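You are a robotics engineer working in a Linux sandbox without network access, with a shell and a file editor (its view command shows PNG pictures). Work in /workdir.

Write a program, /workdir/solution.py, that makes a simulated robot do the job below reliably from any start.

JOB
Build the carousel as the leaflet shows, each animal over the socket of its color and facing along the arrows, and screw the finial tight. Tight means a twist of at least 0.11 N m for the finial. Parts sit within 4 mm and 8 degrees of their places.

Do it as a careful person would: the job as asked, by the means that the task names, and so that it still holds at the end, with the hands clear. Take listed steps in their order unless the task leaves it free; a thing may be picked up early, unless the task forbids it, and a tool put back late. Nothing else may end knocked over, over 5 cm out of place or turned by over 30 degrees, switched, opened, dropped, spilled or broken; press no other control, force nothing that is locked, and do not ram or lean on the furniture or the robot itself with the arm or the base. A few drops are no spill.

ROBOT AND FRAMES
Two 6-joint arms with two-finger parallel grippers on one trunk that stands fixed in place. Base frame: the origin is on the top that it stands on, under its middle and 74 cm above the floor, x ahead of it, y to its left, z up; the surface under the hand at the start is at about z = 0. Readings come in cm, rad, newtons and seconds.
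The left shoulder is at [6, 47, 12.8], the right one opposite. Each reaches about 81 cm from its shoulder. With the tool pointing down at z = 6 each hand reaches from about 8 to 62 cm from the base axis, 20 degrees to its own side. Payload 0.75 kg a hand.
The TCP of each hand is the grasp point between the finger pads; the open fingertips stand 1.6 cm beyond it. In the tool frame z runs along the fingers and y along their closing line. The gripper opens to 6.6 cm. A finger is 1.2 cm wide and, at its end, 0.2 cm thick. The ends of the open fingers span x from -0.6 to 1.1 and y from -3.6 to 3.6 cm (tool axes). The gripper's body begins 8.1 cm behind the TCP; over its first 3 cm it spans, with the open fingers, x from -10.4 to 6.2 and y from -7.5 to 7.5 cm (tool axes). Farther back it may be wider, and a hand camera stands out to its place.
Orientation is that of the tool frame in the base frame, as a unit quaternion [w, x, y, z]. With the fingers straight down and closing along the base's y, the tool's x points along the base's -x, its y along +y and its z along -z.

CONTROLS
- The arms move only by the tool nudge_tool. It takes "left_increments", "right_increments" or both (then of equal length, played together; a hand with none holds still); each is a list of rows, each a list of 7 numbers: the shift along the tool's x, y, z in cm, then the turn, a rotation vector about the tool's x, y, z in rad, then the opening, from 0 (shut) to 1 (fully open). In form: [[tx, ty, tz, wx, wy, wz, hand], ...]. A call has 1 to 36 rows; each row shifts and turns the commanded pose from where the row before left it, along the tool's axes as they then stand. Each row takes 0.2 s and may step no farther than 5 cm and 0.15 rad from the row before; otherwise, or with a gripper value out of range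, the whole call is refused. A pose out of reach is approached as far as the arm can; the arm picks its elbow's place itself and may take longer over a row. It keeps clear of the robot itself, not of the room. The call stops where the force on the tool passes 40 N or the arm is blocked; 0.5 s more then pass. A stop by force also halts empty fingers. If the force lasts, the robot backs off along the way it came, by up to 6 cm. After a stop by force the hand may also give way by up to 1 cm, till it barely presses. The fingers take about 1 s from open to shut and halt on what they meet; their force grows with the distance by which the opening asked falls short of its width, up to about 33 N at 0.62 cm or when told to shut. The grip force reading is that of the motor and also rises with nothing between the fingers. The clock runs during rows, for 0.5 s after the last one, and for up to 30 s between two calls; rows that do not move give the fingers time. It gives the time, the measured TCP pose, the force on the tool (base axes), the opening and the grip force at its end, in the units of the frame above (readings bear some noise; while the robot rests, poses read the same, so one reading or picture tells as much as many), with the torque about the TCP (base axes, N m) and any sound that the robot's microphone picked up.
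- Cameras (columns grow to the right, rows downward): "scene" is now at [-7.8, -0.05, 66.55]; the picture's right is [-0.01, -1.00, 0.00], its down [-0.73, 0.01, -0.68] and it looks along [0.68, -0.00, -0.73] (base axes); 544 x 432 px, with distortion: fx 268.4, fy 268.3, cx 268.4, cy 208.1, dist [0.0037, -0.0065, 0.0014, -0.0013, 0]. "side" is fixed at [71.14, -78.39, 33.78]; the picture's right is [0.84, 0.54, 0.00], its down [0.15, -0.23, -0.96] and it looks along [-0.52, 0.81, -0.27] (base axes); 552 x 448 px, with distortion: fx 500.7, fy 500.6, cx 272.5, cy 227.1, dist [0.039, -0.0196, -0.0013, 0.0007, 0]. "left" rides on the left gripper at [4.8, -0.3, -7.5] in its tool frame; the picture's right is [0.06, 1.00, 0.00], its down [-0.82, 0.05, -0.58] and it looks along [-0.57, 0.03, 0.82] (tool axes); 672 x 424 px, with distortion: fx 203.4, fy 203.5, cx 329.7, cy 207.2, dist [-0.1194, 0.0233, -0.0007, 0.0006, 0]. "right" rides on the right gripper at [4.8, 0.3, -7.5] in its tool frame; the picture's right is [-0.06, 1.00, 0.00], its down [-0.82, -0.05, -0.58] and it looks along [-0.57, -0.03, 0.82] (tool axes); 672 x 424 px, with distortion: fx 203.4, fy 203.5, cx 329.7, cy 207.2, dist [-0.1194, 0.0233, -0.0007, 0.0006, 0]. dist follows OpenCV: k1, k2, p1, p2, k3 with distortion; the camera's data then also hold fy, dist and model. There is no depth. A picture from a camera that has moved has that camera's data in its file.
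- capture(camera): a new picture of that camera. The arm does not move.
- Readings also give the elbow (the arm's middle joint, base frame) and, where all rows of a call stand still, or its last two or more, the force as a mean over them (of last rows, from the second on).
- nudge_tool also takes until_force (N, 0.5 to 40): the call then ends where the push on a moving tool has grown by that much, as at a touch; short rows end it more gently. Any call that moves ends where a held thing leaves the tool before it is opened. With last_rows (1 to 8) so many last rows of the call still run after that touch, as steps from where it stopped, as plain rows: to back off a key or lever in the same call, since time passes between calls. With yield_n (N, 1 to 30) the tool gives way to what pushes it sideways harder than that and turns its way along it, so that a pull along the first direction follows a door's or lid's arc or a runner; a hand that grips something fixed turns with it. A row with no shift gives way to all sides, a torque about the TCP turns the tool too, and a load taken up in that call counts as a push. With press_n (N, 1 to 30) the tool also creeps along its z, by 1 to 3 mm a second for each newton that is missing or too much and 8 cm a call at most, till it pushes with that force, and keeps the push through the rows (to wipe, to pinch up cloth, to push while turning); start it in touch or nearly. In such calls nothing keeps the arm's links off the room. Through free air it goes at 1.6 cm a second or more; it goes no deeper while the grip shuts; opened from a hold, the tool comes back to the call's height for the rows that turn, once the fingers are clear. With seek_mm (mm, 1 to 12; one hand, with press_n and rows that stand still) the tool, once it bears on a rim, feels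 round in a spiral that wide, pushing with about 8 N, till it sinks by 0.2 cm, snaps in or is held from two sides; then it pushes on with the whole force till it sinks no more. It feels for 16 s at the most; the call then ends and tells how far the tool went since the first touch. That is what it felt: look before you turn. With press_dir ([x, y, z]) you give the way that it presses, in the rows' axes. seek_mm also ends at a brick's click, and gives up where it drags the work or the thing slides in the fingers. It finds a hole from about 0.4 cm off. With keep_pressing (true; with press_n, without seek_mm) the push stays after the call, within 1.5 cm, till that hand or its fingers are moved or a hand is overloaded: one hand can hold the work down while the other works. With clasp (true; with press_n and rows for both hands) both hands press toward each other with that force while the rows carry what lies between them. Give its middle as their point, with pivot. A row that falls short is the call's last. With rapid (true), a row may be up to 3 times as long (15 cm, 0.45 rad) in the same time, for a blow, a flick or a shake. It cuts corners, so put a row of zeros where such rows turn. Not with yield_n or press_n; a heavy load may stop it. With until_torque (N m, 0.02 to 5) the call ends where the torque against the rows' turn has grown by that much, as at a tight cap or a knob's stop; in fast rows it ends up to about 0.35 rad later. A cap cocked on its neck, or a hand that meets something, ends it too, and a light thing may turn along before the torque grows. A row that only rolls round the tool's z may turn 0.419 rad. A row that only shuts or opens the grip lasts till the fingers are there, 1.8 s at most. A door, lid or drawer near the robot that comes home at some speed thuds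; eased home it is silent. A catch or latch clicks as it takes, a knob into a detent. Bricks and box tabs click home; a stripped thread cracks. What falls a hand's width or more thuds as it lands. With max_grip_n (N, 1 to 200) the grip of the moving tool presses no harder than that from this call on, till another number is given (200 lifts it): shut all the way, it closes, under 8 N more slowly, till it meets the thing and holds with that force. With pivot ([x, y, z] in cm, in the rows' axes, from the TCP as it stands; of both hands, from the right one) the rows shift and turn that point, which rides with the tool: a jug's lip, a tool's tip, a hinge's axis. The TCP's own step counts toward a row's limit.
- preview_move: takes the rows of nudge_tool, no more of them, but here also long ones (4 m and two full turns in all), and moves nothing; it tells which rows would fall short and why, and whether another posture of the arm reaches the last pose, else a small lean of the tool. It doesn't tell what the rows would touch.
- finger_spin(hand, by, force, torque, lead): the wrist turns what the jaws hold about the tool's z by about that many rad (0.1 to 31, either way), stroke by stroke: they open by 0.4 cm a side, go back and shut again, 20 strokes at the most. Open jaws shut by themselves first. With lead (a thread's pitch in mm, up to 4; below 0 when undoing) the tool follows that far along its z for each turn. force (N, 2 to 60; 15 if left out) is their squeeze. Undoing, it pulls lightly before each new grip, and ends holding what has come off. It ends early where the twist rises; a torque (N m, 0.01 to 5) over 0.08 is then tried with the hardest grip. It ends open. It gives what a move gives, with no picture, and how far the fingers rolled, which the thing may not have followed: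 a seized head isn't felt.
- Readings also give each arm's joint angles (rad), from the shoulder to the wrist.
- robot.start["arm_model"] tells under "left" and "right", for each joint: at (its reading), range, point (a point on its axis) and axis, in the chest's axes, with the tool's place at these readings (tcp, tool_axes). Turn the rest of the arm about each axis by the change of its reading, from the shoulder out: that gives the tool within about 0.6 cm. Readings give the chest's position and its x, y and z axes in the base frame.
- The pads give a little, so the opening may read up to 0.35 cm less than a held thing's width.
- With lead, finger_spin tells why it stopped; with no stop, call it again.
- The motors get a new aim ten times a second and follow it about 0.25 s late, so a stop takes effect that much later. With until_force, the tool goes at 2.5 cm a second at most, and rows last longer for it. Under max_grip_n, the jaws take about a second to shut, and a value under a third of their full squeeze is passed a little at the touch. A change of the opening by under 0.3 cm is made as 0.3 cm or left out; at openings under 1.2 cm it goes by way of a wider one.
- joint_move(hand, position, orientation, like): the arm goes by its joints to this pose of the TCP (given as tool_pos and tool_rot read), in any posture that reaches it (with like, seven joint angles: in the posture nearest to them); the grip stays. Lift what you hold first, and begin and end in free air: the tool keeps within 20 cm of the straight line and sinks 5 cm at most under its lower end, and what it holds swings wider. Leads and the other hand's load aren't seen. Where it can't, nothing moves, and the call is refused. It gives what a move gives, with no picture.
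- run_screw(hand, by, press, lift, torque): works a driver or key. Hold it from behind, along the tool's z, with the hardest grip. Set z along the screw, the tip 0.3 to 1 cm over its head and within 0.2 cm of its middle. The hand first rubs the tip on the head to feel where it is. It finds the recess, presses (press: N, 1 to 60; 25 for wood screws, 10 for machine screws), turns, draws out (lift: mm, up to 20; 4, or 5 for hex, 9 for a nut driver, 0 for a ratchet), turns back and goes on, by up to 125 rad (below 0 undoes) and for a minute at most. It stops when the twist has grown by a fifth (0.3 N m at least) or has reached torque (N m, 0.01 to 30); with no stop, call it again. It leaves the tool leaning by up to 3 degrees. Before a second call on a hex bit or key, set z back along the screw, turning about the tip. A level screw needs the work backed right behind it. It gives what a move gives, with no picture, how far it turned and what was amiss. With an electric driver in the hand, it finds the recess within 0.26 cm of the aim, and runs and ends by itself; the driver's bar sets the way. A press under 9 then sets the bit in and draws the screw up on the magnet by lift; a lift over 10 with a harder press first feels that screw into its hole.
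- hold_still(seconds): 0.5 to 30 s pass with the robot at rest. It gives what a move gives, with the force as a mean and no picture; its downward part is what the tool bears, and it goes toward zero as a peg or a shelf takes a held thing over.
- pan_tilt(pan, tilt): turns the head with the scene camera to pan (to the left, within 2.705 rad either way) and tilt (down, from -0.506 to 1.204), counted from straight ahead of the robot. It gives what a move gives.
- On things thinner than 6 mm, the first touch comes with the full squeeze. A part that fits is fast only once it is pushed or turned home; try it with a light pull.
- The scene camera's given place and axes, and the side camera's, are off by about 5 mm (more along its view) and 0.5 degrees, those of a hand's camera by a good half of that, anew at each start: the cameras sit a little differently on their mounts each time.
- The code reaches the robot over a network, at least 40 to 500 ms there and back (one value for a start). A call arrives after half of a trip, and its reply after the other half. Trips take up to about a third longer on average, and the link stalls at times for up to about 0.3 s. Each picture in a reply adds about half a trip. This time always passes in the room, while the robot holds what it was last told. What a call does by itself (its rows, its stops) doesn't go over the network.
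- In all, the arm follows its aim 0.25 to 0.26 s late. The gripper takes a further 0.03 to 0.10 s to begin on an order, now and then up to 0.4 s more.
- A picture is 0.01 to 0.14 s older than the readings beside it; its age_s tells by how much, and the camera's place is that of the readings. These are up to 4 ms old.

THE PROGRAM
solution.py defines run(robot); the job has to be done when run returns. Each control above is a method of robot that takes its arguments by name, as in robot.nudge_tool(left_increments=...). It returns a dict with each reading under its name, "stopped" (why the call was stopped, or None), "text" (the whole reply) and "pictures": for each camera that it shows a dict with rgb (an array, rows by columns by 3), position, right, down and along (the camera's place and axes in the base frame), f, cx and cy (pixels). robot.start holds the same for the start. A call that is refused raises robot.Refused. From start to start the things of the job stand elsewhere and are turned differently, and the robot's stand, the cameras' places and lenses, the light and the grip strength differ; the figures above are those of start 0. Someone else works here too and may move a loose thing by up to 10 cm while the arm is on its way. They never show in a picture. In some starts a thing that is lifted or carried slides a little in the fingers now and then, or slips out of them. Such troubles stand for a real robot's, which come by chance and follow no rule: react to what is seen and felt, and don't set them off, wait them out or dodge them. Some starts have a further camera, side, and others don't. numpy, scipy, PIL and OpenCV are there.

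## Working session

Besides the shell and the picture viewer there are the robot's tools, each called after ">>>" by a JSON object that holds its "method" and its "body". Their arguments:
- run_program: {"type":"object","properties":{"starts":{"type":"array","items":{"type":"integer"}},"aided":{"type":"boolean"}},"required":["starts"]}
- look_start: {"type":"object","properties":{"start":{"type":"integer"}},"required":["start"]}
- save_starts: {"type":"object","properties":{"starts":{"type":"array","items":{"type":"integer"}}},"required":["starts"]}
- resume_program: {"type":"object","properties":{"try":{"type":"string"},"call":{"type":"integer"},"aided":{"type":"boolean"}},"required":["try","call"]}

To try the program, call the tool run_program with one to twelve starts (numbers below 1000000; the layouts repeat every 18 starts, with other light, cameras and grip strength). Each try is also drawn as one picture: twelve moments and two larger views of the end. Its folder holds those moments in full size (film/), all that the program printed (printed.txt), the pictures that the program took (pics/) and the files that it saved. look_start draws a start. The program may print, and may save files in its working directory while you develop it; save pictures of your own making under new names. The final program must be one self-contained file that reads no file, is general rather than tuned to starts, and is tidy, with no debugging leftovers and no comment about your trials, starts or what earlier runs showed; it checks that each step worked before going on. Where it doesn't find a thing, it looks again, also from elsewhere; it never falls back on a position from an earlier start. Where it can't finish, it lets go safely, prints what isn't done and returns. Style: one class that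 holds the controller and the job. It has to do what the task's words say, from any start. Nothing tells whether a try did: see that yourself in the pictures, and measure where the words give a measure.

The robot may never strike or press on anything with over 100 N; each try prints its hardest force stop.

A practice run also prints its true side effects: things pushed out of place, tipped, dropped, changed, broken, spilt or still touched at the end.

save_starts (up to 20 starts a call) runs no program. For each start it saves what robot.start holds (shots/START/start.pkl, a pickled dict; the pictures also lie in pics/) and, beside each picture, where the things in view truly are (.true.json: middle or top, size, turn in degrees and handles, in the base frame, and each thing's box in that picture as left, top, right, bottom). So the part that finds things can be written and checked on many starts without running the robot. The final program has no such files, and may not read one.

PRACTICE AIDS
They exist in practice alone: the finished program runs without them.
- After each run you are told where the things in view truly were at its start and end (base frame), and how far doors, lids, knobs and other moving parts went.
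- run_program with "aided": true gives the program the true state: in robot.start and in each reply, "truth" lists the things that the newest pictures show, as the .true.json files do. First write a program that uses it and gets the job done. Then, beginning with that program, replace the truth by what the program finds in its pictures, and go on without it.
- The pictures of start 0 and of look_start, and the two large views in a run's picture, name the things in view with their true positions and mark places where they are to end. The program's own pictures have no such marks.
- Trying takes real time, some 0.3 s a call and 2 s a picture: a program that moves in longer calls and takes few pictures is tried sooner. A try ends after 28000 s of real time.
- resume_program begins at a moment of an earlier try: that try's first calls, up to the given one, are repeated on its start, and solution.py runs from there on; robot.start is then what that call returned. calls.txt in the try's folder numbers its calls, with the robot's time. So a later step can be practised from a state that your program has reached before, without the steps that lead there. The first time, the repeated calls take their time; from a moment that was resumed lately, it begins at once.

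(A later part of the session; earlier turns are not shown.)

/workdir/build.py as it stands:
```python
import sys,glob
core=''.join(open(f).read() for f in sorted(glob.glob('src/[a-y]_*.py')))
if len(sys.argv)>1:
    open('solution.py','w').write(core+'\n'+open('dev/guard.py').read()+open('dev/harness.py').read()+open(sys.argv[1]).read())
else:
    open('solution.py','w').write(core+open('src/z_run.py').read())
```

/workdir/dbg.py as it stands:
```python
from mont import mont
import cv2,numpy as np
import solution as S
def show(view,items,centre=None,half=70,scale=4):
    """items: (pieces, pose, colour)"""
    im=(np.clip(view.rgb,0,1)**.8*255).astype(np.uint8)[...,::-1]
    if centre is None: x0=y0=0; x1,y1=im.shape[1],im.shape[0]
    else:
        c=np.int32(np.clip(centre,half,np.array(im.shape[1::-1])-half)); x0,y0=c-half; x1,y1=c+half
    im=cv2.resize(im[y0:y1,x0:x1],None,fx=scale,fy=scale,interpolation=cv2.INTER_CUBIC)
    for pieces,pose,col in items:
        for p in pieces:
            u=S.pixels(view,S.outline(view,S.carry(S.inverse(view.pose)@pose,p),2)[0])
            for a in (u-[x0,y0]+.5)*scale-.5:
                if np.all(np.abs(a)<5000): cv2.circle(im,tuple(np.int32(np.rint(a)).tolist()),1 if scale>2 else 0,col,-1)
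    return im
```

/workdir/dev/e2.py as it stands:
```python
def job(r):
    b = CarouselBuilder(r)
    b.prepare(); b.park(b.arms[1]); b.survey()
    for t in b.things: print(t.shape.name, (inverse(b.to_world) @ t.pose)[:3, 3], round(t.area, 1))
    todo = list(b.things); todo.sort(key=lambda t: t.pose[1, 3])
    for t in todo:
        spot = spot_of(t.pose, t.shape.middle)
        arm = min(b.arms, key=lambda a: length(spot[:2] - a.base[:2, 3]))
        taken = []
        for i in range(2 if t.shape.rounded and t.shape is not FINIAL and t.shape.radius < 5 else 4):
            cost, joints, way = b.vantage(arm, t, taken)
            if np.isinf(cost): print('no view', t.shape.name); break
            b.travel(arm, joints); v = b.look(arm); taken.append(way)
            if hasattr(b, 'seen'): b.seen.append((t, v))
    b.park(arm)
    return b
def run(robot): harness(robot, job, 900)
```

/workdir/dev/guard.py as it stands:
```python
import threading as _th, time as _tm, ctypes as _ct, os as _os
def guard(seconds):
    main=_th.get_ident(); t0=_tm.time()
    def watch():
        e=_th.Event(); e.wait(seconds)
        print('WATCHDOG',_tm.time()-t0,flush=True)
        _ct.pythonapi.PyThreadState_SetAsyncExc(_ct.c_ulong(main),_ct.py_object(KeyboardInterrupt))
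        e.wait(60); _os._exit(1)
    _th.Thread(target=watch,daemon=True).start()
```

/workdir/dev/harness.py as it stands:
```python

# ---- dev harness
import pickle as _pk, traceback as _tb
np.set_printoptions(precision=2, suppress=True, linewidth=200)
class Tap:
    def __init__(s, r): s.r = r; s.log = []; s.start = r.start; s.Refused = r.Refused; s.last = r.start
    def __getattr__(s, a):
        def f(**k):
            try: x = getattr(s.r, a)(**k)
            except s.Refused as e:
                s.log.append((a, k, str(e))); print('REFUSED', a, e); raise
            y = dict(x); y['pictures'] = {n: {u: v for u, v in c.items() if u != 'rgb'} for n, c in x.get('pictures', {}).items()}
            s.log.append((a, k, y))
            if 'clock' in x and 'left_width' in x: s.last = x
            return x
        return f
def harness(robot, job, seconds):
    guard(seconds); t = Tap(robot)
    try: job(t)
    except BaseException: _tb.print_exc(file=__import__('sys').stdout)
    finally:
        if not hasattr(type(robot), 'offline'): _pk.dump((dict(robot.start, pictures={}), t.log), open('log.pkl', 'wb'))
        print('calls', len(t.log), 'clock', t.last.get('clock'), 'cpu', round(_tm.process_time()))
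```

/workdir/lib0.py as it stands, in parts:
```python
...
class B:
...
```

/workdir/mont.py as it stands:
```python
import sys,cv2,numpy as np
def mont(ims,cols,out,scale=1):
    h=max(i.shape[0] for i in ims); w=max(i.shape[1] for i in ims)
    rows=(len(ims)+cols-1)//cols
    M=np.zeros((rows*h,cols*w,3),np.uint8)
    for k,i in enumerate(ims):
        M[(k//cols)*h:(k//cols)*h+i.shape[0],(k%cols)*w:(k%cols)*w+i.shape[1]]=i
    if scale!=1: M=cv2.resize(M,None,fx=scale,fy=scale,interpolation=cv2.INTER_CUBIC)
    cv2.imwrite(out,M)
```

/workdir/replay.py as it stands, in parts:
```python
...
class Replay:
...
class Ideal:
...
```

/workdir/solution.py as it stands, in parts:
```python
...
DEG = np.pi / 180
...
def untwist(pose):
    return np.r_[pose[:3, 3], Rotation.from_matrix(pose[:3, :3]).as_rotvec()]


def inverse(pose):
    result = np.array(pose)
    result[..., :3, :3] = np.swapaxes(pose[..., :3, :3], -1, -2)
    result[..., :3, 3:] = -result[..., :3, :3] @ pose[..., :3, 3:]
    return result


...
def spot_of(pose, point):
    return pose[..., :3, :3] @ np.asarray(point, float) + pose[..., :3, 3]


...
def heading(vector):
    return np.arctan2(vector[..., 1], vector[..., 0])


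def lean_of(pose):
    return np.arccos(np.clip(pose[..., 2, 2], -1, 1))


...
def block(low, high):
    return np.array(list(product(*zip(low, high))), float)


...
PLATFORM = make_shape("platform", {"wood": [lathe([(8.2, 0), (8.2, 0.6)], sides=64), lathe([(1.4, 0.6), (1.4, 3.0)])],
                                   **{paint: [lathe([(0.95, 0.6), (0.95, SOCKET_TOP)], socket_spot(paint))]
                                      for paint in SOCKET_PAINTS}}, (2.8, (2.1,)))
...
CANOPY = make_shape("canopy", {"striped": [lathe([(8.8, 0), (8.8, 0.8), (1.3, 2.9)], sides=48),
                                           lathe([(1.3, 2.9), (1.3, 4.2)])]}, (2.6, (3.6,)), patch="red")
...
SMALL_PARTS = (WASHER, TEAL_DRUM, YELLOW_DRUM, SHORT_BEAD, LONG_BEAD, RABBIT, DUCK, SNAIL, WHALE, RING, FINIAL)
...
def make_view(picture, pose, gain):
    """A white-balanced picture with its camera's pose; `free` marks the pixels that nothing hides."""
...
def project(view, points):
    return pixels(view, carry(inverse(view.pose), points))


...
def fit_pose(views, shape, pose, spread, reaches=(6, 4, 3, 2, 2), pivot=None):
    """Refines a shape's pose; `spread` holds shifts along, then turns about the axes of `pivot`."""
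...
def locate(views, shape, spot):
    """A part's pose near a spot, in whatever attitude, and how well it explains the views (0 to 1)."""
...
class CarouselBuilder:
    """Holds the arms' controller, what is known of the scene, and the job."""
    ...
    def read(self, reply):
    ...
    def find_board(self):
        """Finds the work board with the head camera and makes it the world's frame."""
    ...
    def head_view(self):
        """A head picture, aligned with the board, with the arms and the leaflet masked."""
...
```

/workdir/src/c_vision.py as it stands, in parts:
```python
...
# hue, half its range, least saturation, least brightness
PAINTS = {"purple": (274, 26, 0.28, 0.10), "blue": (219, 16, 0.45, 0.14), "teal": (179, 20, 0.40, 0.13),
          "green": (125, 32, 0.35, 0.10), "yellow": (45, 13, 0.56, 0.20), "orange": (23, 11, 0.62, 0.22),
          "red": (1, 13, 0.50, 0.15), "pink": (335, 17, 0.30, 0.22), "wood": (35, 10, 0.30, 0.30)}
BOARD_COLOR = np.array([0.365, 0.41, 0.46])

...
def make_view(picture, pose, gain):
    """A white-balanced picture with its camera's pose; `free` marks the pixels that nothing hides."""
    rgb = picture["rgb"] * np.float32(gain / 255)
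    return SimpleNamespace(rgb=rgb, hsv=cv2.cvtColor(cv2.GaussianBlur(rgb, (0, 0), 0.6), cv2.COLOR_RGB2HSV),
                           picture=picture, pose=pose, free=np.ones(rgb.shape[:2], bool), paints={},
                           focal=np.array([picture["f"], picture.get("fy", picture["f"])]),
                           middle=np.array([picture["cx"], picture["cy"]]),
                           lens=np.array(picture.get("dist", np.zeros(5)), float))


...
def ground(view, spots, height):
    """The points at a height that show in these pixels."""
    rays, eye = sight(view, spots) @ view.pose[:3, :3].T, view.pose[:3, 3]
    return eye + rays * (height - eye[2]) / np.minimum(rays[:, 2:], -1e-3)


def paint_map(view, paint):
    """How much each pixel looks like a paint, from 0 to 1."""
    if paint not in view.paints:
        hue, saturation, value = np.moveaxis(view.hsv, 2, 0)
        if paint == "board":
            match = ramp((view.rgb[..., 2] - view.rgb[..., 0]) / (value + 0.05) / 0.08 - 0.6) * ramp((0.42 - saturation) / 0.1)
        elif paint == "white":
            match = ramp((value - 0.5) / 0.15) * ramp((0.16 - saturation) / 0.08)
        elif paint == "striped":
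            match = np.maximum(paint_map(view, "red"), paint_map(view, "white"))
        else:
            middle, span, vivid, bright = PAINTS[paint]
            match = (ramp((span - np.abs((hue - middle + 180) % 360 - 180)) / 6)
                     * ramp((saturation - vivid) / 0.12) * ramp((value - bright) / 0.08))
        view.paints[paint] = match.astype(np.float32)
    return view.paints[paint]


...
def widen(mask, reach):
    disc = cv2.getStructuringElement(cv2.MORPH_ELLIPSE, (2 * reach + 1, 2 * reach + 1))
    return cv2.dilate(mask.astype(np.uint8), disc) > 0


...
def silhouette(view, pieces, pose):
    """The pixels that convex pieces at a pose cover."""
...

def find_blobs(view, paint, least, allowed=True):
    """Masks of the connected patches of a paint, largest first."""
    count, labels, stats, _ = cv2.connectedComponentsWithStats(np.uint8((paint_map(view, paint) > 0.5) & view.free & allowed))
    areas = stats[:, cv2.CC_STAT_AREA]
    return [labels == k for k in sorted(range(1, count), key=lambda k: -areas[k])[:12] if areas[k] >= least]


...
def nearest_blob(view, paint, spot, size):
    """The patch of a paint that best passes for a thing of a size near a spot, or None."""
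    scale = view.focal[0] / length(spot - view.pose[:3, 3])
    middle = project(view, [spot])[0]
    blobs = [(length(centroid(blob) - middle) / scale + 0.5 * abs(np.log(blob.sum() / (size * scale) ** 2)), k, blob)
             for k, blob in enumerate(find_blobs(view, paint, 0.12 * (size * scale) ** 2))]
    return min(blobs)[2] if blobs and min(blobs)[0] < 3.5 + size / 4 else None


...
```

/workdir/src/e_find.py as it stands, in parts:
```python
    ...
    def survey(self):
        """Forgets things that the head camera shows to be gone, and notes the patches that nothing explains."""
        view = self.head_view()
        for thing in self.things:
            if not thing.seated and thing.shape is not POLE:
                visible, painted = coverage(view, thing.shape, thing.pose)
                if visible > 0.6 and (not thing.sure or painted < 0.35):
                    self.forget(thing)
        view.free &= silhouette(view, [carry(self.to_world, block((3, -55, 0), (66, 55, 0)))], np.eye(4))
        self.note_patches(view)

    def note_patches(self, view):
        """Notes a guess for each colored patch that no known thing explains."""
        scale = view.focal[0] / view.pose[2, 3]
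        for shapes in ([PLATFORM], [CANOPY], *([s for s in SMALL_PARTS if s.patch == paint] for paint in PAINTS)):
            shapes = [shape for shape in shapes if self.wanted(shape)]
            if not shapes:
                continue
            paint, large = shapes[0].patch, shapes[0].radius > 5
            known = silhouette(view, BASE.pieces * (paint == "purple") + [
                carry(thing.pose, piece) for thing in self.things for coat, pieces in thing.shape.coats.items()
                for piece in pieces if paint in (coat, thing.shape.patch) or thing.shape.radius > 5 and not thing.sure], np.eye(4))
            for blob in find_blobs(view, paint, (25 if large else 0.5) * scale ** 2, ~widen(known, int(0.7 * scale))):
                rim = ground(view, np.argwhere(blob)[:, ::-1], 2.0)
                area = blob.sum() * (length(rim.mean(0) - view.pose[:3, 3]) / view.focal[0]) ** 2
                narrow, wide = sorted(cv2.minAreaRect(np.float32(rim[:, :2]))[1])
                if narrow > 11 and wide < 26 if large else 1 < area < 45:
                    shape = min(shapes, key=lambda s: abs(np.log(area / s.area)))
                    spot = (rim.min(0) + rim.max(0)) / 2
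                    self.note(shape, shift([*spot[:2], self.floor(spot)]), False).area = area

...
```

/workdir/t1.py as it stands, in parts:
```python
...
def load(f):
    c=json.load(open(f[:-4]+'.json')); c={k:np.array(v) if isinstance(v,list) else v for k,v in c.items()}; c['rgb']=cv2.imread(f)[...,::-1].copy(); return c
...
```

```bash
cd /workdir && cat > t11.py <<'E'
from solution import *
from replay import *
import solution as S
st={}
def mv(picture,pose,gain):
    raw=picture['rgb']/np.float32(255); w=raw**3
    p=dict(picture,rgb=raw*np.float32(gain*(1-w)+gain.mean()*w)*255); v=make_view(p,pose,np.ones(3)); return v
for k in range(18):
    r=Ideal(k); b=CarouselBuilder(r); W=inverse(b.find_board()); b.to_world=W
    for arm in b.arms: arm.base=W@arm.shoulder
    v=b.head_view(); v2=mv(v.picture,v.pose,b.head_gain)
    T=r.start['truth']; off=np.array([34.5,4.5,0])+np.array(T[0]['centre'])*[1,1,0]-[26,17,0]
    T=T+[dict(name='table',centre=off+[-22,y,0]) for y in (-20,20)]+[dict(name='base',centre=off+[-3,3,2.6])]
    for t in T:
        c=np.array(t['centre'])-off; n=t['name']
        if 'platform' in n: c=c+[-3,0,-.9]
        if 'canopy' in n or 'pole' in n: continue
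        u=project(v,[c])[0]; x,y=np.int32(np.rint(u))
        if not v.free[y,x]: continue
        for j,vv in enumerate((v,v2)):
            h=vv.hsv[y-2:y+3,x-2:x+3].reshape(-1,3); h=h[np.argsort(-h[:,1]*h[:,2])[:12]]; h[:,0]=(h[:,0]+10)%360-10
            m=np.median(h,0); st.setdefault((n+(' teal' if 'drum' in n and m[0]>100 else ''),j),[]).append(m)
for n,a in sorted(st.items()):
    a=np.array(a); print(n,len(a),'H',np.percentile(a[:,0],[0,50,100]).round(),'S',np.percentile(a[:,1],[0,50,100]),'V',np.percentile(a[:,2],[0,50,100]))
E
python3 t11.py
```

```text
('base', 0) 18 H [259. 262. 263.] S [0.49 0.54 0.56] V [0.72 0.75 0.8 ]
('base', 1) 18 H [259. 263. 266.] S [0.47 0.53 0.55] V [0.7  0.74 0.79]
('brass washer', 0) 18 H [43. 48. 73.] S [0.26 0.64 0.7 ] V [0.73 0.81 0.98]
('brass washer', 1) 18 H [39. 44. 55.] S [0.32 0.66 0.72] V [0.77 0.86 1.09]
('carousel platform', 0) 18 H [37. 40. 48.] S [0.37 0.44 0.53] V [0.64 0.73 0.79]
('carousel platform', 1) 18 H [34. 38. 44.] S [0.39 0.46 0.55] V [0.66 0.76 0.81]
('column drum', 0) 16 H [47. 51. 53.] S [0.5  0.71 0.84] V [0.58 0.85 0.96]
('column drum', 1) 16 H [43. 47. 51.] S [0.5  0.71 0.84] V [0.6  0.89 1.  ]
('column drum teal', 0) 15 H [183. 187. 188.] S [0.62 0.66 0.74] V [0.52 0.61 0.65]
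('column drum teal', 1) 15 H [183. 186. 187.] S [0.61 0.66 0.73] V [0.51 0.6  0.65]
('crown ring', 0) 18 H [218. 220. 221.] S [0.55 0.7  0.74] V [0.55 0.69 0.79]
('crown ring', 1) 18 H [218. 219. 220.] S [0.54 0.7  0.74] V [0.54 0.68 0.78]
('long bead', 0) 18 H [260. 262. 264.] S [0.47 0.51 0.56] V [0.5  0.61 0.77]
('long bead', 1) 18 H [261. 263. 267.] S [0.47 0.51 0.56] V [0.5  0.6  0.75]
('short bead', 0) 35 H [-1.  1.  9.] S [0.5  0.62 0.68] V [0.45 0.56 0.72]
('short bead', 1) 35 H [-1.  1.  9.] S [0.5  0.63 0.68] V [0.46 0.57 0.74]
('table', 0) 36 H [ 52.  63. 122.] S [0.06 0.08 0.12] V [0.7  0.78 0.87]
('table', 1) 36 H [ 29.  44. 130.] S [0.06 0.13 0.19] V [0.74 0.81 0.94]
('wooden duck', 0) 18 H [48. 51. 61.] S [0.55 0.75 0.79] V [0.66 0.78 0.98]
('wooden duck', 1) 18 H [44. 47. 55.] S [0.58 0.76 0.79] V [0.71 0.84 1.06]
('wooden rabbit', 0) 18 H [315. 325. 330.] S [0.4  0.48 0.51] V [0.64 0.79 0.98]
('wooden rabbit', 1) 18 H [318. 329. 333.] S [0.45 0.5  0.54] V [0.67 0.83 1.06]
('wooden whale', 0) 18 H [218. 220. 221.] S [0.67 0.72 0.73] V [0.63 0.72 0.9 ]
('wooden whale', 1) 18 H [217. 219. 221.] S [0.66 0.71 0.73] V [0.62 0.71 0.87]
```

```bash
cd /workdir && python3 - <<'E'
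p='/workdir/src/c_vision.py'; s=open(p).read()
s=s.replace('''    rgb = picture["rgb"] * np.float32(gain / 255)
''','''    rgb = picture["rgb"] / np.float32(255)
    rgb *= np.float32(gain) + rgb ** 3 * np.float32(gain.mean() - gain)  # highlights carry less of the cast
''').replace("[0.365, 0.41, 0.46]","[0.38, 0.405, 0.435]")
open(p,'w').write(s)
E
python3 build.py dev/e2.py; cat > t11.py <<'E'
from solution import *
from replay import *
from dbg import *
st={}; ims=[]
for k in range(18):
    r=Ideal(k); b=CarouselBuilder(r); W=inverse(b.find_board()); b.to_world=W
    for arm in b.arms: arm.base=W@arm.shoulder
    v=b.head_view()
    T=r.start['truth']; off=np.array([34.5,4.5,0])+np.array(T[0]['centre'])*[1,1,0]-[26,17,0]
    T=T+[dict(name='table',centre=off+[-22,y,0]) for y in (-20,20)]+[dict(name='base',centre=off+[-3,3,2.6]),dict(name='leaflet',centre=off+[22,18,2]),dict(name='board',centre=off+[-9,-20,1.2]),dict(name='rack',centre=off+[-3,36.5,3])]
    h=v.hsv; o=(h[...,0]>12)&(h[...,0]<34)&(h[...,1]>.62)&silhouette(v,[block((-30,-50,0),(15,50,0))],np.eye(4))
    n,l,s,c=cv2.connectedComponentsWithStats(np.uint8(o))
    if n>1: j=1+s[1:,4].argmax(); T.append(dict(name='finial',centre=ground(v,[c[j]],2)[0]+off)); 
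    o=(h[...,0]>90)&(h[...,0]<160)&(h[...,1]>.4)&silhouette(v,[block((-30,-50,0),(15,10,0))],np.eye(4))
    n,l,s,c=cv2.connectedComponentsWithStats(np.uint8(o))
    j=1+s[1:,4].argmax(); T.append(dict(name='snail',centre=ground(v,[c[j]],2)[0]+off)); print(k,T[-2]['centre'][:2].round(0),T[-1]['centre'][:2].round(0),end=' | ')
    for t in T:
        c=np.array(t['centre'])-off; n=t['name']
        if 'platform' in n: c=c+[-3,0,-.9]
        if 'pole' in n: continue
        if 'canopy' in n: c=c+[-5,0,0]
        u=project(v,[c])[0]; x,y=np.int32(np.rint(u))
        if not v.free[y,x] and n!='leaflet': continue
        h=v.hsv[y-2:y+3,x-2:x+3].reshape(-1,3)
        if 'canopy' in n: h=v.hsv[y-4:y+5,x-8:x+9].reshape(-1,3); h=h[np.argsort(h[:,1])[:20]]
        else: h=h[np.argsort(-h[:,1]*h[:,2])[:12]]
        h[:,0]=(h[:,0]+10)%360-10
        m=np.median(h,0); st.setdefault(n+(' teal' if 'drum' in n and m[0]>100 else ''),[]).append(m)
print()
for n,a in sorted(st.items()):
    a=np.array(a); print(n,len(a),'H',np.percentile(a[:,0],[0,50,100]).round(),'S',np.percentile(a[:,1],[0,50,100]),'V',np.percentile(a[:,2],[0,50,100]))
E
python3 t11.py
```

```text
0 [ 24. -12.] [ 21. -37.] | 1 [ 18. -32.] [ 17. -26.] | 2 [17. -4.] [ 18. -26.] | Traceback (most recent call last):
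  File "/workdir/t11.py", line 16, in <module>
    j=1+s[1:,4].argmax(); T.append(dict(name='snail',centre=ground(v,[c[j]],2)[0]+off)); print(k,T[-2]['centre'][:2].round(0),T[-1]['centre'][:2].round(0),end=' | ')
        ~~~~~~~~~~~~~~^^
ValueError: attempt to get argmax of an empty sequence
```

```bash
cd /workdir && sed -i 's/^    j=1+s\[1:,4\].argmax(); T.append(dict(name=.snail/    if n>1: j=1+s[1:,4].argmax(); T.append(dict(name='"'"'snail/' t11.py && python3 t11.py
```

```text
0 [ 24. -12.] [ 21. -37.] | 1 [ 18. -32.] [ 17. -26.] | 2 [17. -4.] [ 18. -26.] | 4 [ 31. -35.] [ 17. -33.] | 5 [19. 18.] [19. 11.] | 6 [ 16. -20.] [16.  5.] | 7 [ 33. -38.] [ 18. -30.] | 8 [ 21. -24.] [ 31. -16.] | 9 [ 15. -24.] [ 23. -42.] | 10 [ 12. -10.] [ 24. -27.] | 11 [16. -8.] [ 26. -13.] | 12 [16. 19.] [ 18. -30.] | 13 [  5. -24.] [ 12. -20.] | 14 [ 30. -43.] [ 17. -15.] | 15 [ 30. -22.] [16. -9.] | 16 [18. -3.] [ 27. -10.] | 17 [16. -7.] [ 28. -23.] | 
base 18 H [263. 269. 271.] S [0.45 0.52 0.53] V [0.67 0.71 0.75]
board 18 H [207. 211. 215.] S [0.13 0.15 0.2 ] V [0.45 0.48 0.51]
brass washer 18 H [39. 44. 54.] S [0.34 0.67 0.74] V [0.78 0.87 1.06]
carousel platform 18 H [33. 36. 42.] S [0.43 0.5  0.58] V [0.68 0.77 0.84]
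column drum 16 H [42. 46. 50.] S [0.52 0.73 0.85] V [0.67 0.9  1.02]
column drum teal 15 H [179. 183. 185.] S [0.58 0.63 0.73] V [0.49 0.57 0.62]
crown ring 18 H [218. 219. 220.] S [0.5  0.68 0.71] V [0.51 0.64 0.74]
finial 18 H [22. 25. 27.] S [0.68 0.76 0.79] V [0.76 0.99 1.14]
leaflet 18 H [ 10.  27. 185.] S [0.06 0.2  0.28] V [0.11 0.62 1.01]
long bead 18 H [266. 269. 273.] S [0.46 0.49 0.54] V [0.47 0.57 0.72]
rack 18 H [32. 35. 44.] S [0.3  0.41 0.44] V [0.75 0.85 0.93]
short bead 35 H [ 0.  2. 10.] S [0.54 0.65 0.7 ] V [0.47 0.58 0.76]
snail 17 H [122. 126. 131.] S [0.39 0.51 0.6 ] V [0.4  0.52 0.7 ]
striped canopy 18 H [ 14.  30. 245.] S [0.01 0.06 0.1 ] V [0.84 0.99 1.13]
table 36 H [31. 40. 99.] S [0.06 0.19 0.23] V [0.74 0.82 0.94]
wooden duck 18 H [44. 46. 54.] S [0.6  0.78 0.8 ] V [0.72 0.86 1.05]
wooden rabbit 18 H [323. 334. 336.] S [0.46 0.51 0.54] V [0.68 0.84 1.06]
wooden whale 18 H [217. 219. 220.] S [0.63 0.68 0.71] V [0.59 0.68 0.83]
```

```bash
cd /workdir && python3 - <<'E'
p='/workdir/src/c_vision.py'; s=open(p).read()
a=s.index('PAINTS = {'); b=s.index('BOARD_COLOR =')
s=s[:a]+'''PAINTS = {"purple": (270, 26, 0.28, 0.10), "blue": (219, 16, 0.42, 0.14), "teal": (182, 20, 0.38, 0.13),
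          "green": (125, 32, 0.28, 0.10), "yellow": (48, 15, 0.52, 0.20), "orange": (23, 11, 0.58, 0.22),
          "red": (0, 13, 0.48, 0.15), "pink": (332, 19, 0.30, 0.22), "wood": (35, 13, 0.32, 0.25)}
'''+s[b:]
s=s.replace("/ (value + 0.05) / 0.08 - 0.6)","/ (value + 0.05) / 0.08)")
s=s.replace('''def find_blobs(view, paint, least, allowed=True):
    """Masks of the connected patches of a paint, largest first."""
    count, labels, stats, _ = cv2.connectedComponentsWithStats(np.uint8((paint_map(view, paint) > 0.5) & view.free & allowed))
''','''def find_blobs(view, paint, least, allowed=True, bridge=0):
    """Masks of the connected patches of a paint, largest first; gaps up to twice `bridge` are closed."""
    painted = ~widen(~widen((paint_map(view, paint) > 0.5) & allowed, int(bridge)), int(bridge))
    count, labels, stats, _ = cv2.connectedComponentsWithStats(np.uint8(painted & view.free & allowed))
''')
s=s.replace("find_blobs(view, paint, 0.12 * (size * scale) ** 2))]","find_blobs(view, paint, 0.12 * (size * scale) ** 2, bridge=size * scale / 25))]")
open(p,'w').write(s)
p='/workdir/src/e_find.py'; s=open(p).read()
s=s.replace("~widen(known, int(0.7 * scale))):","~widen(known, int(0.7 * scale)), large * 0.6 * scale):")
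s=s.replace("block((3, -55, 0), (66, 55, 0))","block((3, -54, 0), (63, 54, 0))")
open(p,'w').write(s)
E
python3 build.py dev/e2.py; cat > t9.py <<'E'
from solution import *
from replay import *
import collections
for k in range(18):
    r=Ideal(k); b=CarouselBuilder(r); W=inverse(b.find_board()); b.to_world=W
    for arm in b.arms: arm.base=W@arm.shoulder
    b.survey(); print(k,dict(collections.Counter(t.shape.patch+('L' if t.shape.radius>5 else '') for t in b.things)))
r=Ideal(6); CarouselBuilder.calibrate=lambda s,a:None; job(r)
E
timeout 500 python3 t9.py 2>&1 | grep -v Warn | tr -d "'" | head -20
```

```text
0 {woodL: 1, purple: 1, blue: 2, teal: 1, green: 1, yellow: 2, orange: 1, red: 8, pink: 1}
1 {woodL: 1, redL: 1, purple: 2, blue: 2, teal: 1, green: 1, yellow: 3, orange: 1, red: 2, pink: 1}
2 {woodL: 1, purple: 2, blue: 2, teal: 1, green: 1, yellow: 3, orange: 1, red: 10, pink: 1}
3 {woodL: 1, purple: 1, blue: 2, teal: 1, green: 1, yellow: 3, orange: 1, red: 9, pink: 1}
4 {woodL: 1, redL: 1, purple: 2, blue: 2, teal: 1, green: 1, yellow: 3, orange: 1, red: 2, pink: 1}
5 {woodL: 1, redL: 1, purple: 2, blue: 2, teal: 1, green: 1, yellow: 3, orange: 1, red: 2, pink: 1}
6 {woodL: 1, purple: 2, blue: 2, teal: 1, green: 1, yellow: 3, orange: 1, red: 9, pink: 1}
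7 {woodL: 1, purple: 2, blue: 2, teal: 1, green: 1, yellow: 2, orange: 1, red: 9, pink: 1}
8 {woodL: 1, redL: 1, purple: 2, blue: 2, teal: 1, green: 1, yellow: 3, orange: 1, red: 2, pink: 1}
9 {woodL: 1, redL: 1, purple: 2, blue: 2, teal: 1, green: 1, yellow: 3, orange: 1, red: 2, pink: 1}
10 {woodL: 1, purple: 2, blue: 2, teal: 1, green: 1, yellow: 3, orange: 1, red: 9, pink: 1}
11 {woodL: 1, redL: 1, purple: 2, blue: 2, teal: 1, green: 1, yellow: 3, orange: 1, red: 2, pink: 1}
12 {woodL: 1, purple: 2, blue: 2, teal: 1, green: 1, yellow: 3, orange: 1, red: 10, pink: 1}
13 {woodL: 1, redL: 1, purple: 2, blue: 2, teal: 1, green: 1, yellow: 3, orange: 1, red: 3, pink: 1}
14 {woodL: 1, purple: 2, blue: 2, teal: 1, green: 1, yellow: 2, orange: 1, red: 8, pink: 1}
15 {woodL: 1, purple: 2, blue: 2, teal: 1, green: 1, yellow: 3, orange: 1, red: 9, pink: 1}
16 {woodL: 1, purple: 2, blue: 2, teal: 1, green: 1, yellow: 4, orange: 1, red: 9, pink: 1}
17 {woodL: 1, purple: 2, blue: 2, teal: 1, green: 1, yellow: 3, orange: 1, red: 9, pink: 1}
platform [42.97 21.7   1.2 ] 148.9
long bead [ 36.12 -34.37   1.2 ] 8.2
```

```bash
cd /workdir && sed -i 's/large \* 0.6 \* scale/large * 1.5 * scale/' src/e_find.py && python3 build.py dev/e2.py && timeout 500 python3 t9.py 2>&1 | grep -v Warn | tr -d "'" | head -18 | grep -c redL
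```

```text
18
```

>>> {"method": "run_program", "body": {"starts": [6,13,4], "aided": true}}

```text
start 6: the program ran to its end; ended at 277 s after 137 calls; force stops 0; side effects: none; picture: runs/008_start6/film.png
truly, at the start (base frame, cm): brass washer middle [26.0, 12.0, 2.2], turned -90.0 degrees; carousel platform middle [43.5, 21.5, 2.7], turned -70.0 degrees; column drum middle [49.1, 5.4, 3.0], turned -13.0 degrees; column drum middle [48.5, -0.6, 3.0], turned 0.0 degrees; striped canopy middle [43.5, -22.5, 3.3], turned -90.0 degrees; crown ring middle [36.8, -43.3, 1.3], turned 20.0 degrees; carousel pole middle [29.0, 36.0, 5.8], turned -90.0 degrees; short bead middle [30.6, -31.3, 1.8], turned -4.0 degrees; wooden duck middle [20.0, -12.2, 0.8], turned -64.0 degrees; carousel pole middle [35.0, 36.0, 5.8], turned -90.0 degrees; long bead middle [20.4, -31.9, 1.4], turned 81.0 degrees; wooden whale middle [26.9, 43.9, 0.8], turned -21.0 degrees; carousel pole middle [41.0, 36.0, 5.8], turned -90.0 degrees; short bead middle [54.7, -39.5, 0.6], turned 166.0 degrees; wooden rabbit middle [17.9, 13.0, 2.0], turned 12.0 degrees; carousel pole middle [47.0, 36.0, 5.8], turned -90.0 degrees
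truly, at the end (base frame, cm): brass washer middle [26.0, 12.0, 2.2], turned -90.0 degrees; carousel platform middle [43.5, 21.5, 2.7], turned -70.0 degrees; column drum middle [49.1, 5.4, 3.0], turned -13.0 degrees; column drum middle [48.5, -0.6, 3.0], turned 0.0 degrees; striped canopy middle [43.5, -22.5, 3.3], turned -90.0 degrees; crown ring middle [36.8, -43.3, 1.3], turned 20.0 degrees; carousel pole middle [29.0, 36.0, 5.8], turned -90.0 degrees; short bead middle [30.6, -31.3, 1.8], turned -4.0 degrees; wooden duck middle [20.0, -12.2, 0.8], turned -64.0 degrees; carousel pole middle [35.0, 36.0, 5.8], turned -90.0 degrees; long bead middle [20.4, -31.9, 1.4], turned 81.0 degrees; wooden whale middle [26.9, 43.9, 0.8], turned -21.0 degrees; carousel pole middle [41.0, 36.0, 5.8], turned -90.0 degrees; short bead middle [54.7, -39.5, 0.6], turned 166.0 degrees; wooden rabbit middle [17.9, 13.0, 2.0], turned 12.0 degrees; carousel pole middle [47.0, 36.0, 5.8], turned -90.0 degrees
platform [42.7  21.61  1.2 ] 173.2
canopy [ 42.5  -22.16   1.2 ] 161.0
long bead [ 35.91 -34.26   1.2 ] 7.4
long bead [ 19.31 -31.38   0.  ] 5.0
whale [25.88 43.48  0.  ] 18.6
crown ring [ 35.32 -42.46   0.  ] 3.4
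teal drum [49.26  5.82  1.2 ] 13.5
snail [15.8   5.53  0.  ] 10.0
duck [ 19.13 -11.56   0.  ] 15.5
washer [25.34 12.33  1.2 ] 6.7
washer [48.77  0.42  1.2 ] 3.2
washer [48.53 -1.56  1.2 ] 2.0
finial [ 15.63 -19.77   0.  ] 7.6
short bead [ 29.52 -30.9    1.2 ] 2.8
short bead [ 52.63 -38.6    0.  ] 1.7
rabbit [17.   13.27  0.  ] 10.5
calls 137 clock 277.0 cpu 6

start 13: the program ran to its end; ended at 247 s after 135 calls; force stops 0; side effects: none; picture: runs/008_start13/film.png
truly, at the start (base frame, cm): brass washer middle [21.0, 12.0, 2.2], turned -90.0 degrees; carousel platform middle [38.5, 21.5, 2.7], turned -70.0 degrees; column drum middle [44.3, -8.8, 3.0], turned -67.0 degrees; column drum middle [45.8, 7.5, 3.0], turned 31.0 degrees; striped canopy middle [36.4, -21.3, 3.3], turned -88.0 degrees; crown ring middle [46.9, -39.7, 1.8], turned -59.0 degrees; carousel pole middle [24.0, 36.0, 5.8], turned -90.0 degrees; short bead middle [18.5, -16.2, 1.8], turned 165.0 degrees; wooden duck middle [28.7, -41.8, 3.1], turned -88.0 degrees; carousel pole middle [30.0, 36.0, 5.8], turned -90.0 degrees; long bead middle [23.9, -40.3, 2.6], turned -27.0 degrees; wooden whale middle [12.7, 4.2, 0.8], turned -104.0 degrees; carousel pole middle [36.0, 36.0, 5.8], turned -90.0 degrees; short bead middle [30.4, -34.7, 1.8], turned 2.0 degrees; wooden rabbit middle [22.3, 20.4, 3.2], turned -65.0 degrees; carousel pole middle [42.0, 36.0, 5.8], turned -90.0 degrees
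truly, at the end (base frame, cm): brass washer middle [21.0, 12.0, 2.2], turned -90.0 degrees; carousel platform middle [38.5, 21.5, 2.7], turned -70.0 degrees; column drum middle [44.3, -8.8, 3.0], turned -67.0 degrees; column drum middle [45.8, 7.5, 3.0], turned 31.0 degrees; striped canopy middle [36.4, -21.3, 3.3], turned -88.0 degrees; crown ring middle [46.9, -39.7, 1.8], turned -59.0 degrees; carousel pole middle [24.0, 36.0, 5.8], turned -90.0 degrees; short bead middle [24.3, -10.5, 1.8], turned 169.0 degrees; wooden duck middle [28.7, -41.8, 3.1], turned -88.0 degrees; carousel pole middle [30.0, 36.0, 5.8], turned -90.0 degrees; long bead middle [23.9, -40.3, 2.6], turned -27.0 degrees; wooden whale middle [12.7, 4.2, 0.8], turned -104.0 degrees; carousel pole middle [36.0, 36.0, 5.8], turned -90.0 degrees; short bead middle [30.4, -34.7, 1.8], turned 2.0 degrees; wooden rabbit middle [22.3, 20.4, 3.2], turned -65.0 degrees; carousel pole middle [42.0, 36.0, 5.8], turned -90.0 degrees
platform [38.13 21.45  1.2 ] 181.5
canopy [ 35.86 -21.15   1.2 ] 167.2
long bead [ 23.83 -40.65   1.2 ] 7.3
long bead [ 35.85 -33.59   1.2 ] 7.3
whale [12.29  4.2   0.  ] 12.2
crown ring [ 46.21 -39.57   1.2 ] 7.4
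teal drum [44.89 -9.05  1.2 ] 13.0
snail [ 12.01 -20.05   0.  ] 13.2
duck [ 29.11 -42.44   0.  ] 18.4
yellow drum [20.94 12.09  1.2 ] 7.7
yellow drum [45.89  7.82  1.2 ] 10.0
finial [  5.14 -24.19   0.  ] 9.7
short bead [ 18.17 -16.08   1.2 ] 3.2
short bead [ 29.88 -34.6    1.2 ] 3.6
rabbit [22.67 20.71  1.2 ] 17.0
calls 135 clock 247.2 cpu 6

start 4: the program ran to its end; ended at 119 s after 59 calls; force stops 0; side effects: none; picture: runs/008_start4/film.png
truly, at the start (base frame, cm): brass washer middle [26.0, 17.0, 2.2], turned -90.0 degrees; carousel platform middle [43.5, 26.5, 2.7], turned -70.0 degrees; column drum middle [51.5, 1.5, 3.0], turned 163.0 degrees; column drum middle [49.2, 9.0, 3.0], turned -90.0 degrees; striped canopy middle [43.5, -17.5, 3.3], turned -90.0 degrees; crown ring middle [42.8, -32.8, 1.8], turned 177.0 degrees; carousel pole middle [29.0, 41.0, 5.8], turned -90.0 degrees; short bead middle [18.0, -9.4, 0.6], turned 19.0 degrees; wooden duck middle [30.7, -28.0, 3.1], turned 24.0 degrees; carousel pole middle [35.0, 41.0, 5.8], turned -90.0 degrees; long bead middle [26.2, -20.3, 2.6], turned 179.0 degrees; wooden whale middle [18.0, 14.6, 1.6], turned -119.0 degrees; carousel pole middle [41.0, 41.0, 5.8], turned -90.0 degrees; short bead middle [37.7, -29.3, 1.8], turned 21.0 degrees; wooden rabbit middle [26.3, 50.2, 0.8], turned -177.0 degrees; carousel pole middle [47.0, 41.0, 5.8], turned -90.0 degrees
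truly, at the end (base frame, cm): brass washer middle [26.0, 17.0, 2.2], turned -90.0 degrees; carousel platform middle [43.5, 26.5, 2.7], turned -70.0 degrees; column drum middle [51.5, 1.5, 3.0], turned 163.0 degrees; column drum middle [49.2, 9.0, 3.0], turned -90.0 degrees; striped canopy middle [43.5, -17.5, 3.3], turned -90.0 degrees; crown ring middle [42.8, -32.8, 1.8], turned 177.0 degrees; carousel pole middle [29.0, 41.0, 5.8], turned -90.0 degrees; short bead middle [18.0, -9.4, 0.6], turned 19.0 degrees; wooden duck middle [30.7, -28.0, 3.1], turned 24.0 degrees; carousel pole middle [35.0, 41.0, 5.8], turned -90.0 degrees; long bead middle [26.2, -20.3, 2.6], turned 179.0 degrees; wooden whale middle [18.0, 14.6, 1.6], turned -119.0 degrees; carousel pole middle [41.0, 41.0, 5.8], turned -90.0 degrees; short bead middle [37.7, -29.3, 1.8], turned 21.0 degrees; wooden rabbit middle [26.3, 50.2, 0.8], turned -177.0 degrees; carousel pole middle [47.0, 41.0, 5.8], turned -90.0 degrees
platform [43.25 26.96  1.2 ] 185.1
canopy [ 43.56 -16.87   1.2 ] 168.1
long bead [ 26.64 -20.11   1.2 ] 6.0
long bead [ 54.57 -37.61   0.  ] 4.6
whale [17.82 14.95  0.  ] 10.4
crown ring [ 42.88 -32.28   1.2 ] 8.0
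teal drum [51.67  2.05  1.2 ] 10.0
snail [ 17.08 -33.08   0.  ] 16.8
duck [ 31.69 -27.89   1.2 ] 16.0
duck [50.41  9.76  1.2 ] 13.9
washer [26.03 17.55  1.2 ] 7.4
finial [ 31.66 -34.69   1.2 ] 9.2
short bead [17.53 -8.8   0.  ] 3.0
short bead [ 37.91 -28.79   1.2 ] 3.0
rabbit [25.51 49.63  0.  ] 20.9
Traceback (most recent call last):
  File "solution.py", line 1045, in harness
    try: job(t)
         ~~~^^^
  File "solution.py", line 1062, in job
    b.travel(arm, joints); v = b.look(arm); taken.append(way)
    ~~~~~~~~^^^^^^^^^^^^^
  File "solution.py", line 760, in travel
    self.cross(arm, goal, margin)
    ~~~~~~~~~~^^^^^^^^^^^^^^^^^^^
  File "solution.py", line 781, in cross
    self.glide(arm, best[1], speed=3.0 if arm.load else 4.0)
    ~~~~~~~~~~^^^^^^^^^^^^^^^^^^^^^^^^^^^^^^^^^^^^^^^^^^^^^^
  File "solution.py", line 691, in glide
    self.drive(arm, commands, speed, rests)
    ~~~~~~~~~~^^^^^^^^^^^^^^^^^^^^^^^^^^^^^
  File "solution.py", line 668, in drive
    self.play(arm, np.vstack([waypoints[1:], np.tile(corners[-1], (rests, 1))]), **options)
    ~~~~~~~~~^^^^^^^^^^^^^^^^^^^^^^^^^^^^^^^^^^^^^^^^^^^^^^^^^^^^^^^^^^^^^^^^^^^^^^^^^^^^^^
  File "solution.py", line 680, in play
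    raise Setback(f"the {arm.name} arm stopped: {reply['stopped']}")
<run_path>.Setback: the right arm stopped: None
calls 59 clock 118.8 cpu 4
```

```bash
cd /workdir; wc -l src/* solution.py; python3 - <<'E'
from solution import *
import pickle
s,L=pickle.load(open('runs/008_start4/log.pkl','rb'))
for a,k,x in L[-3:]:
    if a=='nudge_tool': print(len(k['right_increments']),x['right_joint angles'],x['text'][:700])
from replay import *
r=Replay('runs/008_start4'); P=CarouselBuilder.play
def play(s,arm,c,**k):
    s.lastc=c; CarouselBuilder.lastc=c; P(s,arm,c,**k)
CarouselBuilder.play=play
import io,contextlib
try:
    with contextlib.redirect_stdout(io.StringIO()): job(r)
except BaseException as e: print(e, CarouselBuilder.lastc[::2])
E
```

```text
   130 src/a_geom.py
   144 src/b_parts.py
   326 src/c_vision.py
   289 src/d_motion.py
   127 src/e_find.py
  1066 solution.py
  2082 total
19 [-0.126, -0.134, 0.0, 2.473, 0.485, 1.389, 0.555] clock: 116.8
left_tool_pos: [27.05, 46.26, 25.46]
left_tool_rot: [0.215, -0.008, 0.976, -0.029]
left_force: [-0.7, -0.4, 0.7]
left_torque: [-0.03, 0.0, 0.0]
left_width: 6.6
left_finger_force: 0.0
left_joint angles: [-0.026, -0.78, 0.0, 2.175, 0.066, 1.316, -0.012]
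left_elbow: [-10.88, 46.6, 38.29]
right_tool_pos: [20.99, -39.69, 7.48]
right_tool_rot: [-0.32, 0.414, 0.839, 0.149]
right_force: [4.9, 0.8, -2.4]
right_torque: [-0.03, -0.21, -0.08]
right_width: 6.6
right_finger_force: 0.0
right_joint angles: [-0.126, -0.134, 0.0, 2.473, 0.485, 1.389, 0.555]
right_elbow: [7.89, -47.21, 43.3]
right joints allow a turn about the tool's z of: [2.443, -3.491]
chest position: [0.02, 0.02, 12.83]
chest 
17 [0.223, -0.206, 0.0, 2.433, 0.288, 1.424, 0.654] clock: 118.8
left_tool_pos: [27.05, 46.26, 25.46]
left_tool_rot: [0.215, -0.008, 0.976, -0.029]
left_force: [0.5, -0.3, -0.2]
left_torque: [0.0, 0.02, 0.03]
left_width: 6.6
left_finger_force: 0.0
left_joint angles: [-0.026, -0.78, 0.0, 2.175, 0.066, 1.316, -0.012]
left_elbow: [-10.88, 46.6, 38.29]
right_tool_pos: [18.62, -38.41, 8.29]
right_tool_rot: [-0.281, 0.26, 0.924, 0.014]
right_force: [-1.0, -1.2, -3.4]
right_torque: [0.07, 0.26, 0.01]
right_width: 6.6
right_finger_force: 0.1
right_joint angles: [0.223, -0.206, 0.0, 2.433, 0.288, 1.424, 0.654]
right_elbow: [5.7, -47.11, 43.4]
right hand out of reach, approached as far as the arm can: row 5 (row 5: the arm would meet the robot's body; 
the right arm stopped: None [[-0.08 -0.19  2.43  0.44  1.45  0.62]
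 [ 0.13 -0.2   2.42  0.33  1.43  0.65]
 [ 0.34 -0.22  2.42  0.21  1.42  0.69]
 [ 0.55 -0.23  2.41  0.1   1.4   0.72]
 [ 0.76 -0.24  2.41 -0.01  1.39  0.75]
 [ 0.97 -0.25  2.4  -0.13  1.38  0.78]
 [ 1.18 -0.26  2.4  -0.24  1.36  0.81]
 [ 1.39 -0.27  2.39 -0.35  1.35  0.84]
 [ 1.6  -0.28  2.38 -0.47  1.33  0.87]]
```

```bash
cd /workdir && python3 - <<'E'
import pickle
s,L=pickle.load(open('runs/008_start4/log.pkl','rb'))
print(L[-1][2]['text'][620:]); print(L[-1][2].keys())
E
cat > t12.py <<'E'
from solution import *
from replay import *
import io,contextlib
D={}
for k in (6,13,4):
    CarouselBuilder.seen=[]; I=CarouselBuilder.survey; B=[]
    CarouselBuilder.survey=lambda s:(B.append(s),I(s))
    try:
        with contextlib.redirect_stdout(io.StringIO()): job(Replay(f'runs/008_start{k}'))
    except BaseException as e: print(e)
    CarouselBuilder.survey=I; b=B[0]; out=[]
    for t in b.things:
        vs=[v for u,v in b.seen if u is t]
        if vs: out.append((t.shape.name,spot_of(t.pose,t.shape.middle),[(v.picture,v.pose,v.tool,(b.arms[0] if abs(v.picture['position'][1]-47)<abs(v.picture['position'][1]+47) else b.arms[1]).gain,v.free) for v in vs]))
    D[k]=(b.to_world,out)
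pickle.dump(D,open('v/looks.pkl','wb'))
E
python3 t12.py; cat > t13.py <<'E'
from solution import *
from dbg import *
import pickle,sys,time
D=pickle.load(open('v/looks.pkl','rb'))
ALL={s.name:s for s in SMALL_PARTS+(PLATFORM,CANOPY)}
def views(vs):
    o=[]
    for p,pose,tool,gain,free in vs:
        v=make_view(p,pose,gain); v.free=free; v.tool=tool; o.append(v)
    return o
if __name__=='__main__':
  ims=[]
  for k in D:
    W,out=D[k]
    for n,spot,vs in out:
        V=views(vs); s0=ALL[n]; t=time.time()
        res=[(s,*locate(V[:2],s,spot)) for s in ALL.values() if s.patch==s0.patch and (s.radius>5)==(s0.radius>5)]
        res.sort(key=lambda r:-r[2]); s,pose,sc=res[0]
        if pose is None: print(k,n,'none'); continue
        p2,sh=fit_pose(V,s,pose,[.5]*3+[.3]*3)
        print(k,s.name,[round(r[2],2) for r in res],spot_of(inverse(W)@pose,s.middle),'lean %.0f yaw %.0f'%(lean_of(pose)/DEG,heading(pose[:3,0])/DEG),'all views: d',untwist(inverse(pose)@p2)*[10,10,10,57,57,57],'%.2f %.1fs'%(sh,time.time()-t))
        if s.name in sys.argv[1:]: ims+=[show(v,[(s.pieces,p2,(255,255,255))],project(v,[spot_of(p2,s.middle)])[0],50,4) for v in V]
  if ims: mont(ims,4,'v/a.png',1)
E
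python3 t13.py snail finial
```

```text
ached as far as the arm can: row 5 (row 5: the arm would meet the robot's body; short by 0.6 cm and 0.14 rad)
right joints allow a turn about the tool's z of: [2.269, -3.665]
chest position: [0.02, 0.02, 12.83]
chest axes: [[1.0, 0.0, 0.0], [0.0, 1.0, 0.0], [0.0, 0.0, 1.0]]
head pan, tilt: [0.0, 1.0]
dict_keys(['stopped', 'text', 'clock', 'left_tool_pos', 'left_tool_rot', 'left_force', 'left_torque', 'left_width', 'left_finger_force', 'left_joint angles', 'left_elbow', 'right_tool_pos', 'right_tool_rot', 'right_force', 'right_torque', 'right_width', 'right_finger_force', 'right_joint angles', 'right_elbow', 'right hand out of reach, approached as far as the arm can', "right joints allow a turn about the tool's z of", 'chest position', 'chest axes', 'head pan, tilt', 'truth', 'pictures'])
the right arm stopped: None
6 platform [np.float64(0.84)] [42.93 21.76  2.9 ] lean 0 yaw -70 all views: d [-0.02 -0.28  0.1  -0.17 -0.18 -0.05] 0.67 0.2s
6 canopy [np.float64(0.86)] [ 42.69 -22.41   3.55] lean 0 yaw -0 all views: d [-0.24  0.17 -0.22 -0.08 -0.47 -0.7 ] 0.85 0.1s
6 long bead [np.float64(0.87)] [ 35.5  -33.95   2.55] lean 1 yaw -1 all views: d [-0.01  0.03 -0.04  0.01 -0.01 -2.05] 0.79 0.1s
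6 long bead [np.float64(0.72)] [ 19.56 -31.53   1.31] lean 7 yaw -85 all views: d [ 1.74 -1.16  1.64 -2.11 -3.94 -0.67] 0.63 0.1s
6 whale [np.float64(0.79), np.float64(0.36)] [26.39 44.24  0.71] lean 95 yaw -21 all views: d [-0.15 -0.25  0.3   1.67  0.52 -1.11] 0.59 0.3s
6 crown ring [np.float64(0.77), np.float64(0.52)] [ 35.79 -43.11   1.29] lean 55 yaw -73 all views: d [-0.06  0.11 -0.1   0.68  1.12 -1.57] 0.66 0.3s
6 teal drum [np.float64(0.84)] [48.4   5.65  2.99] lean 0 yaw 3 all views: d [-0.02  0.1   0.13  0.04  0.19  4.48] 0.69 0.1s
6 snail [np.float64(0.77)] [16.28  5.6   1.67] lean 4 yaw -7 all views: d [ 0.97  0.17 -1.26 -0.14 -3.41 -1.43] 0.62 0.3s
6 duck [np.float64(0.7), np.float64(0.53), np.float64(0.39)] [ 19.24 -11.76   0.91] lean 83 yaw -61 all views: d [-0.55  0.72  0.49  8.78 -1.63 10.27] 0.53 0.4s
6 washer [np.float64(0.8), np.float64(0.55), np.float64(0.48)] [25.22 12.37  2.34] lean 4 yaw 1 all views: d [-0.04 -0.02 -0.02  0.34 -0.13  1.56] 0.73 0.3s
6 yellow drum [np.float64(0.85), np.float64(0.57), np.float64(0.56)] [47.78 -0.27  2.99] lean 2 yaw 4 all views: d [-0.11  0.05  0.09  0.05  0.19 -3.25] 0.78 0.3s
6 yellow drum [np.float64(0.79), np.float64(0.57), np.float64(0.54)] [47.76 -0.52  3.22] lean 3 yaw 3 all views: d [ 0.27 -0.01 -0.01  0.09 -0.62  1.44] 0.66 0.3s
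6 finial [np.float64(0.6)] [ 16.   -19.96   0.93] lean 33 yaw -3 all views: d [-3.21  1.19  1.46  1.04  6.86  2.38] 0.32 0.1s
6 short bead [np.float64(0.82)] [ 29.73 -31.17   1.91] lean 42 yaw -46 all views: d [ 0.09 -0.1   0.07 -1.17 -0.69  9.66] 0.73 0.1s
6 short bead [np.float64(0.81)] [ 53.94 -39.58   0.49] lean 29 yaw 163 all views: d [0.   0.05 0.01 0.78 0.33 4.21] 0.75 0.1s
6 rabbit [np.float64(0.83)] [17.14 13.46  1.85] lean 2 yaw 13 all views: d [ 1.41 -0.79  1.18 -1.49 -1.68 -0.82] 0.61 0.3s
13 platform [np.float64(0.86)] [38.4  21.5   2.93] lean 0 yaw -70 all views: d [-0.69  0.24  0.13 -0.21 -0.38 -0.16] 0.77 0.2s
13 canopy [np.float64(0.88)] [ 36.2  -21.25   3.37] lean 0 yaw -3 all views: d [ 0.08 -0.19  0.31 -0.34 -0.2  -0.1 ] 0.82 0.1s
13 long bead [np.float64(0.83)] [ 23.59 -40.2    2.51] lean 1 yaw 54 all views: d [ 0.14 -0.02  0.05 -0.18 -0.56  4.45] 0.73 0.1s
13 long bead [np.float64(0.79)] [ 35.35 -33.17   2.62] lean 2 yaw -2 all views: d [ -0.7    0.09  -0.14  -0.01   1.93 -18.54] 0.67 0.1s
13 whale [np.float64(0.69), np.float64(0.38)] [12.63  4.31  1.  ] lean 84 yaw -105 all views: d [-0.47 -1.12  0.5   2.62  0.06  6.61] 0.61 0.3s
13 crown ring [np.float64(0.87), np.float64(0.54)] [ 46.62 -39.79   1.95] lean 7 yaw 2 all views: d [-0.16 -0.19  0.13 -1.59  1.43 -1.13] 0.80 0.3s
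13 teal drum [np.float64(0.93)] [44.19 -8.86  3.03] lean 1 yaw -5 all views: d [-0.02  0.02  0.02  0.04  0.04  0.8 ] 0.88 0.1s
13 snail [np.float64(0.75)] [ 12.14 -20.28   1.58] lean 3 yaw -107 all views: d [-0.19 -0.17  0.    1.2   0.76 -0.67] 0.56 0.2s
13 duck [np.float64(0.8), np.float64(0.53), np.float64(0.48)] [ 28.35 -41.61   3.05] lean 1 yaw -88 all views: d [-0.15  0.11  0.09 -1.04  1.26 -0.37] 0.66 0.4s
13 yellow drum none
13 yellow drum [np.float64(0.91), np.float64(0.63), np.float64(0.59)] [45.64  7.49  3.07] lean 2 yaw -1 all views: d [-0.03  0.05  0.03  0.06  0.06 -0.22] 0.88 0.4s
13 finial [np.float64(0.63)] [  5.38 -24.3    1.26] lean 119 yaw 159 all views: d [-1.48  1.15 -0.27 -1.21  0.29 -4.09] 0.33 0.1s
13 short bead none
13 short bead [np.float64(0.87)] [ 30.11 -34.72   1.77] lean 22 yaw -48 all views: d [ 0.15 -0.   -0.09  0.25 -1.63  2.15] 0.83 0.1s
13 rabbit [np.float64(0.88)] [22.27 20.65  3.23] lean 1 yaw -66 all views: d [ 0.14 -0.01  0.26  0.67 -0.48  0.09] 0.71 0.3s
4 long bead [np.float64(0.78)] [ 55.02 -37.89   1.57] lean 6 yaw 148 all views: d [ 1.88  0.85  0.48  1.85 -4.59 -1.68] 0.74 0.1s
4 snail none
4 finial [np.float64(0.65)] [ 31.24 -34.49   2.38] lean 101 yaw -97 all views: d [-1.78 -0.81  0.05 -3.97  3.89 -7.97] 0.39 0.1s
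```

```bash
cd /workdir && cat > t14.py <<'E'
from t13 import *
ims=[]
for k in D:
    W,out=D[k]
    for n,spot,vs in out:
        if n in ('finial','snail') or (n=='short bead' and k==6) or (n in('washer','crown ring') and k==6) or (k==13 and abs(spot[1]-12.5)<1.5):
            if k==4 and n=='snail': continue
            V=views(vs)
            for v in V:
                u=project(v,[spot])[0]
                ims.append(show(v,[],u,42,3))
print(len(ims)); mont(ims,8,'v/a.png',1)
E
python3 t14.py
```

```text
34
```

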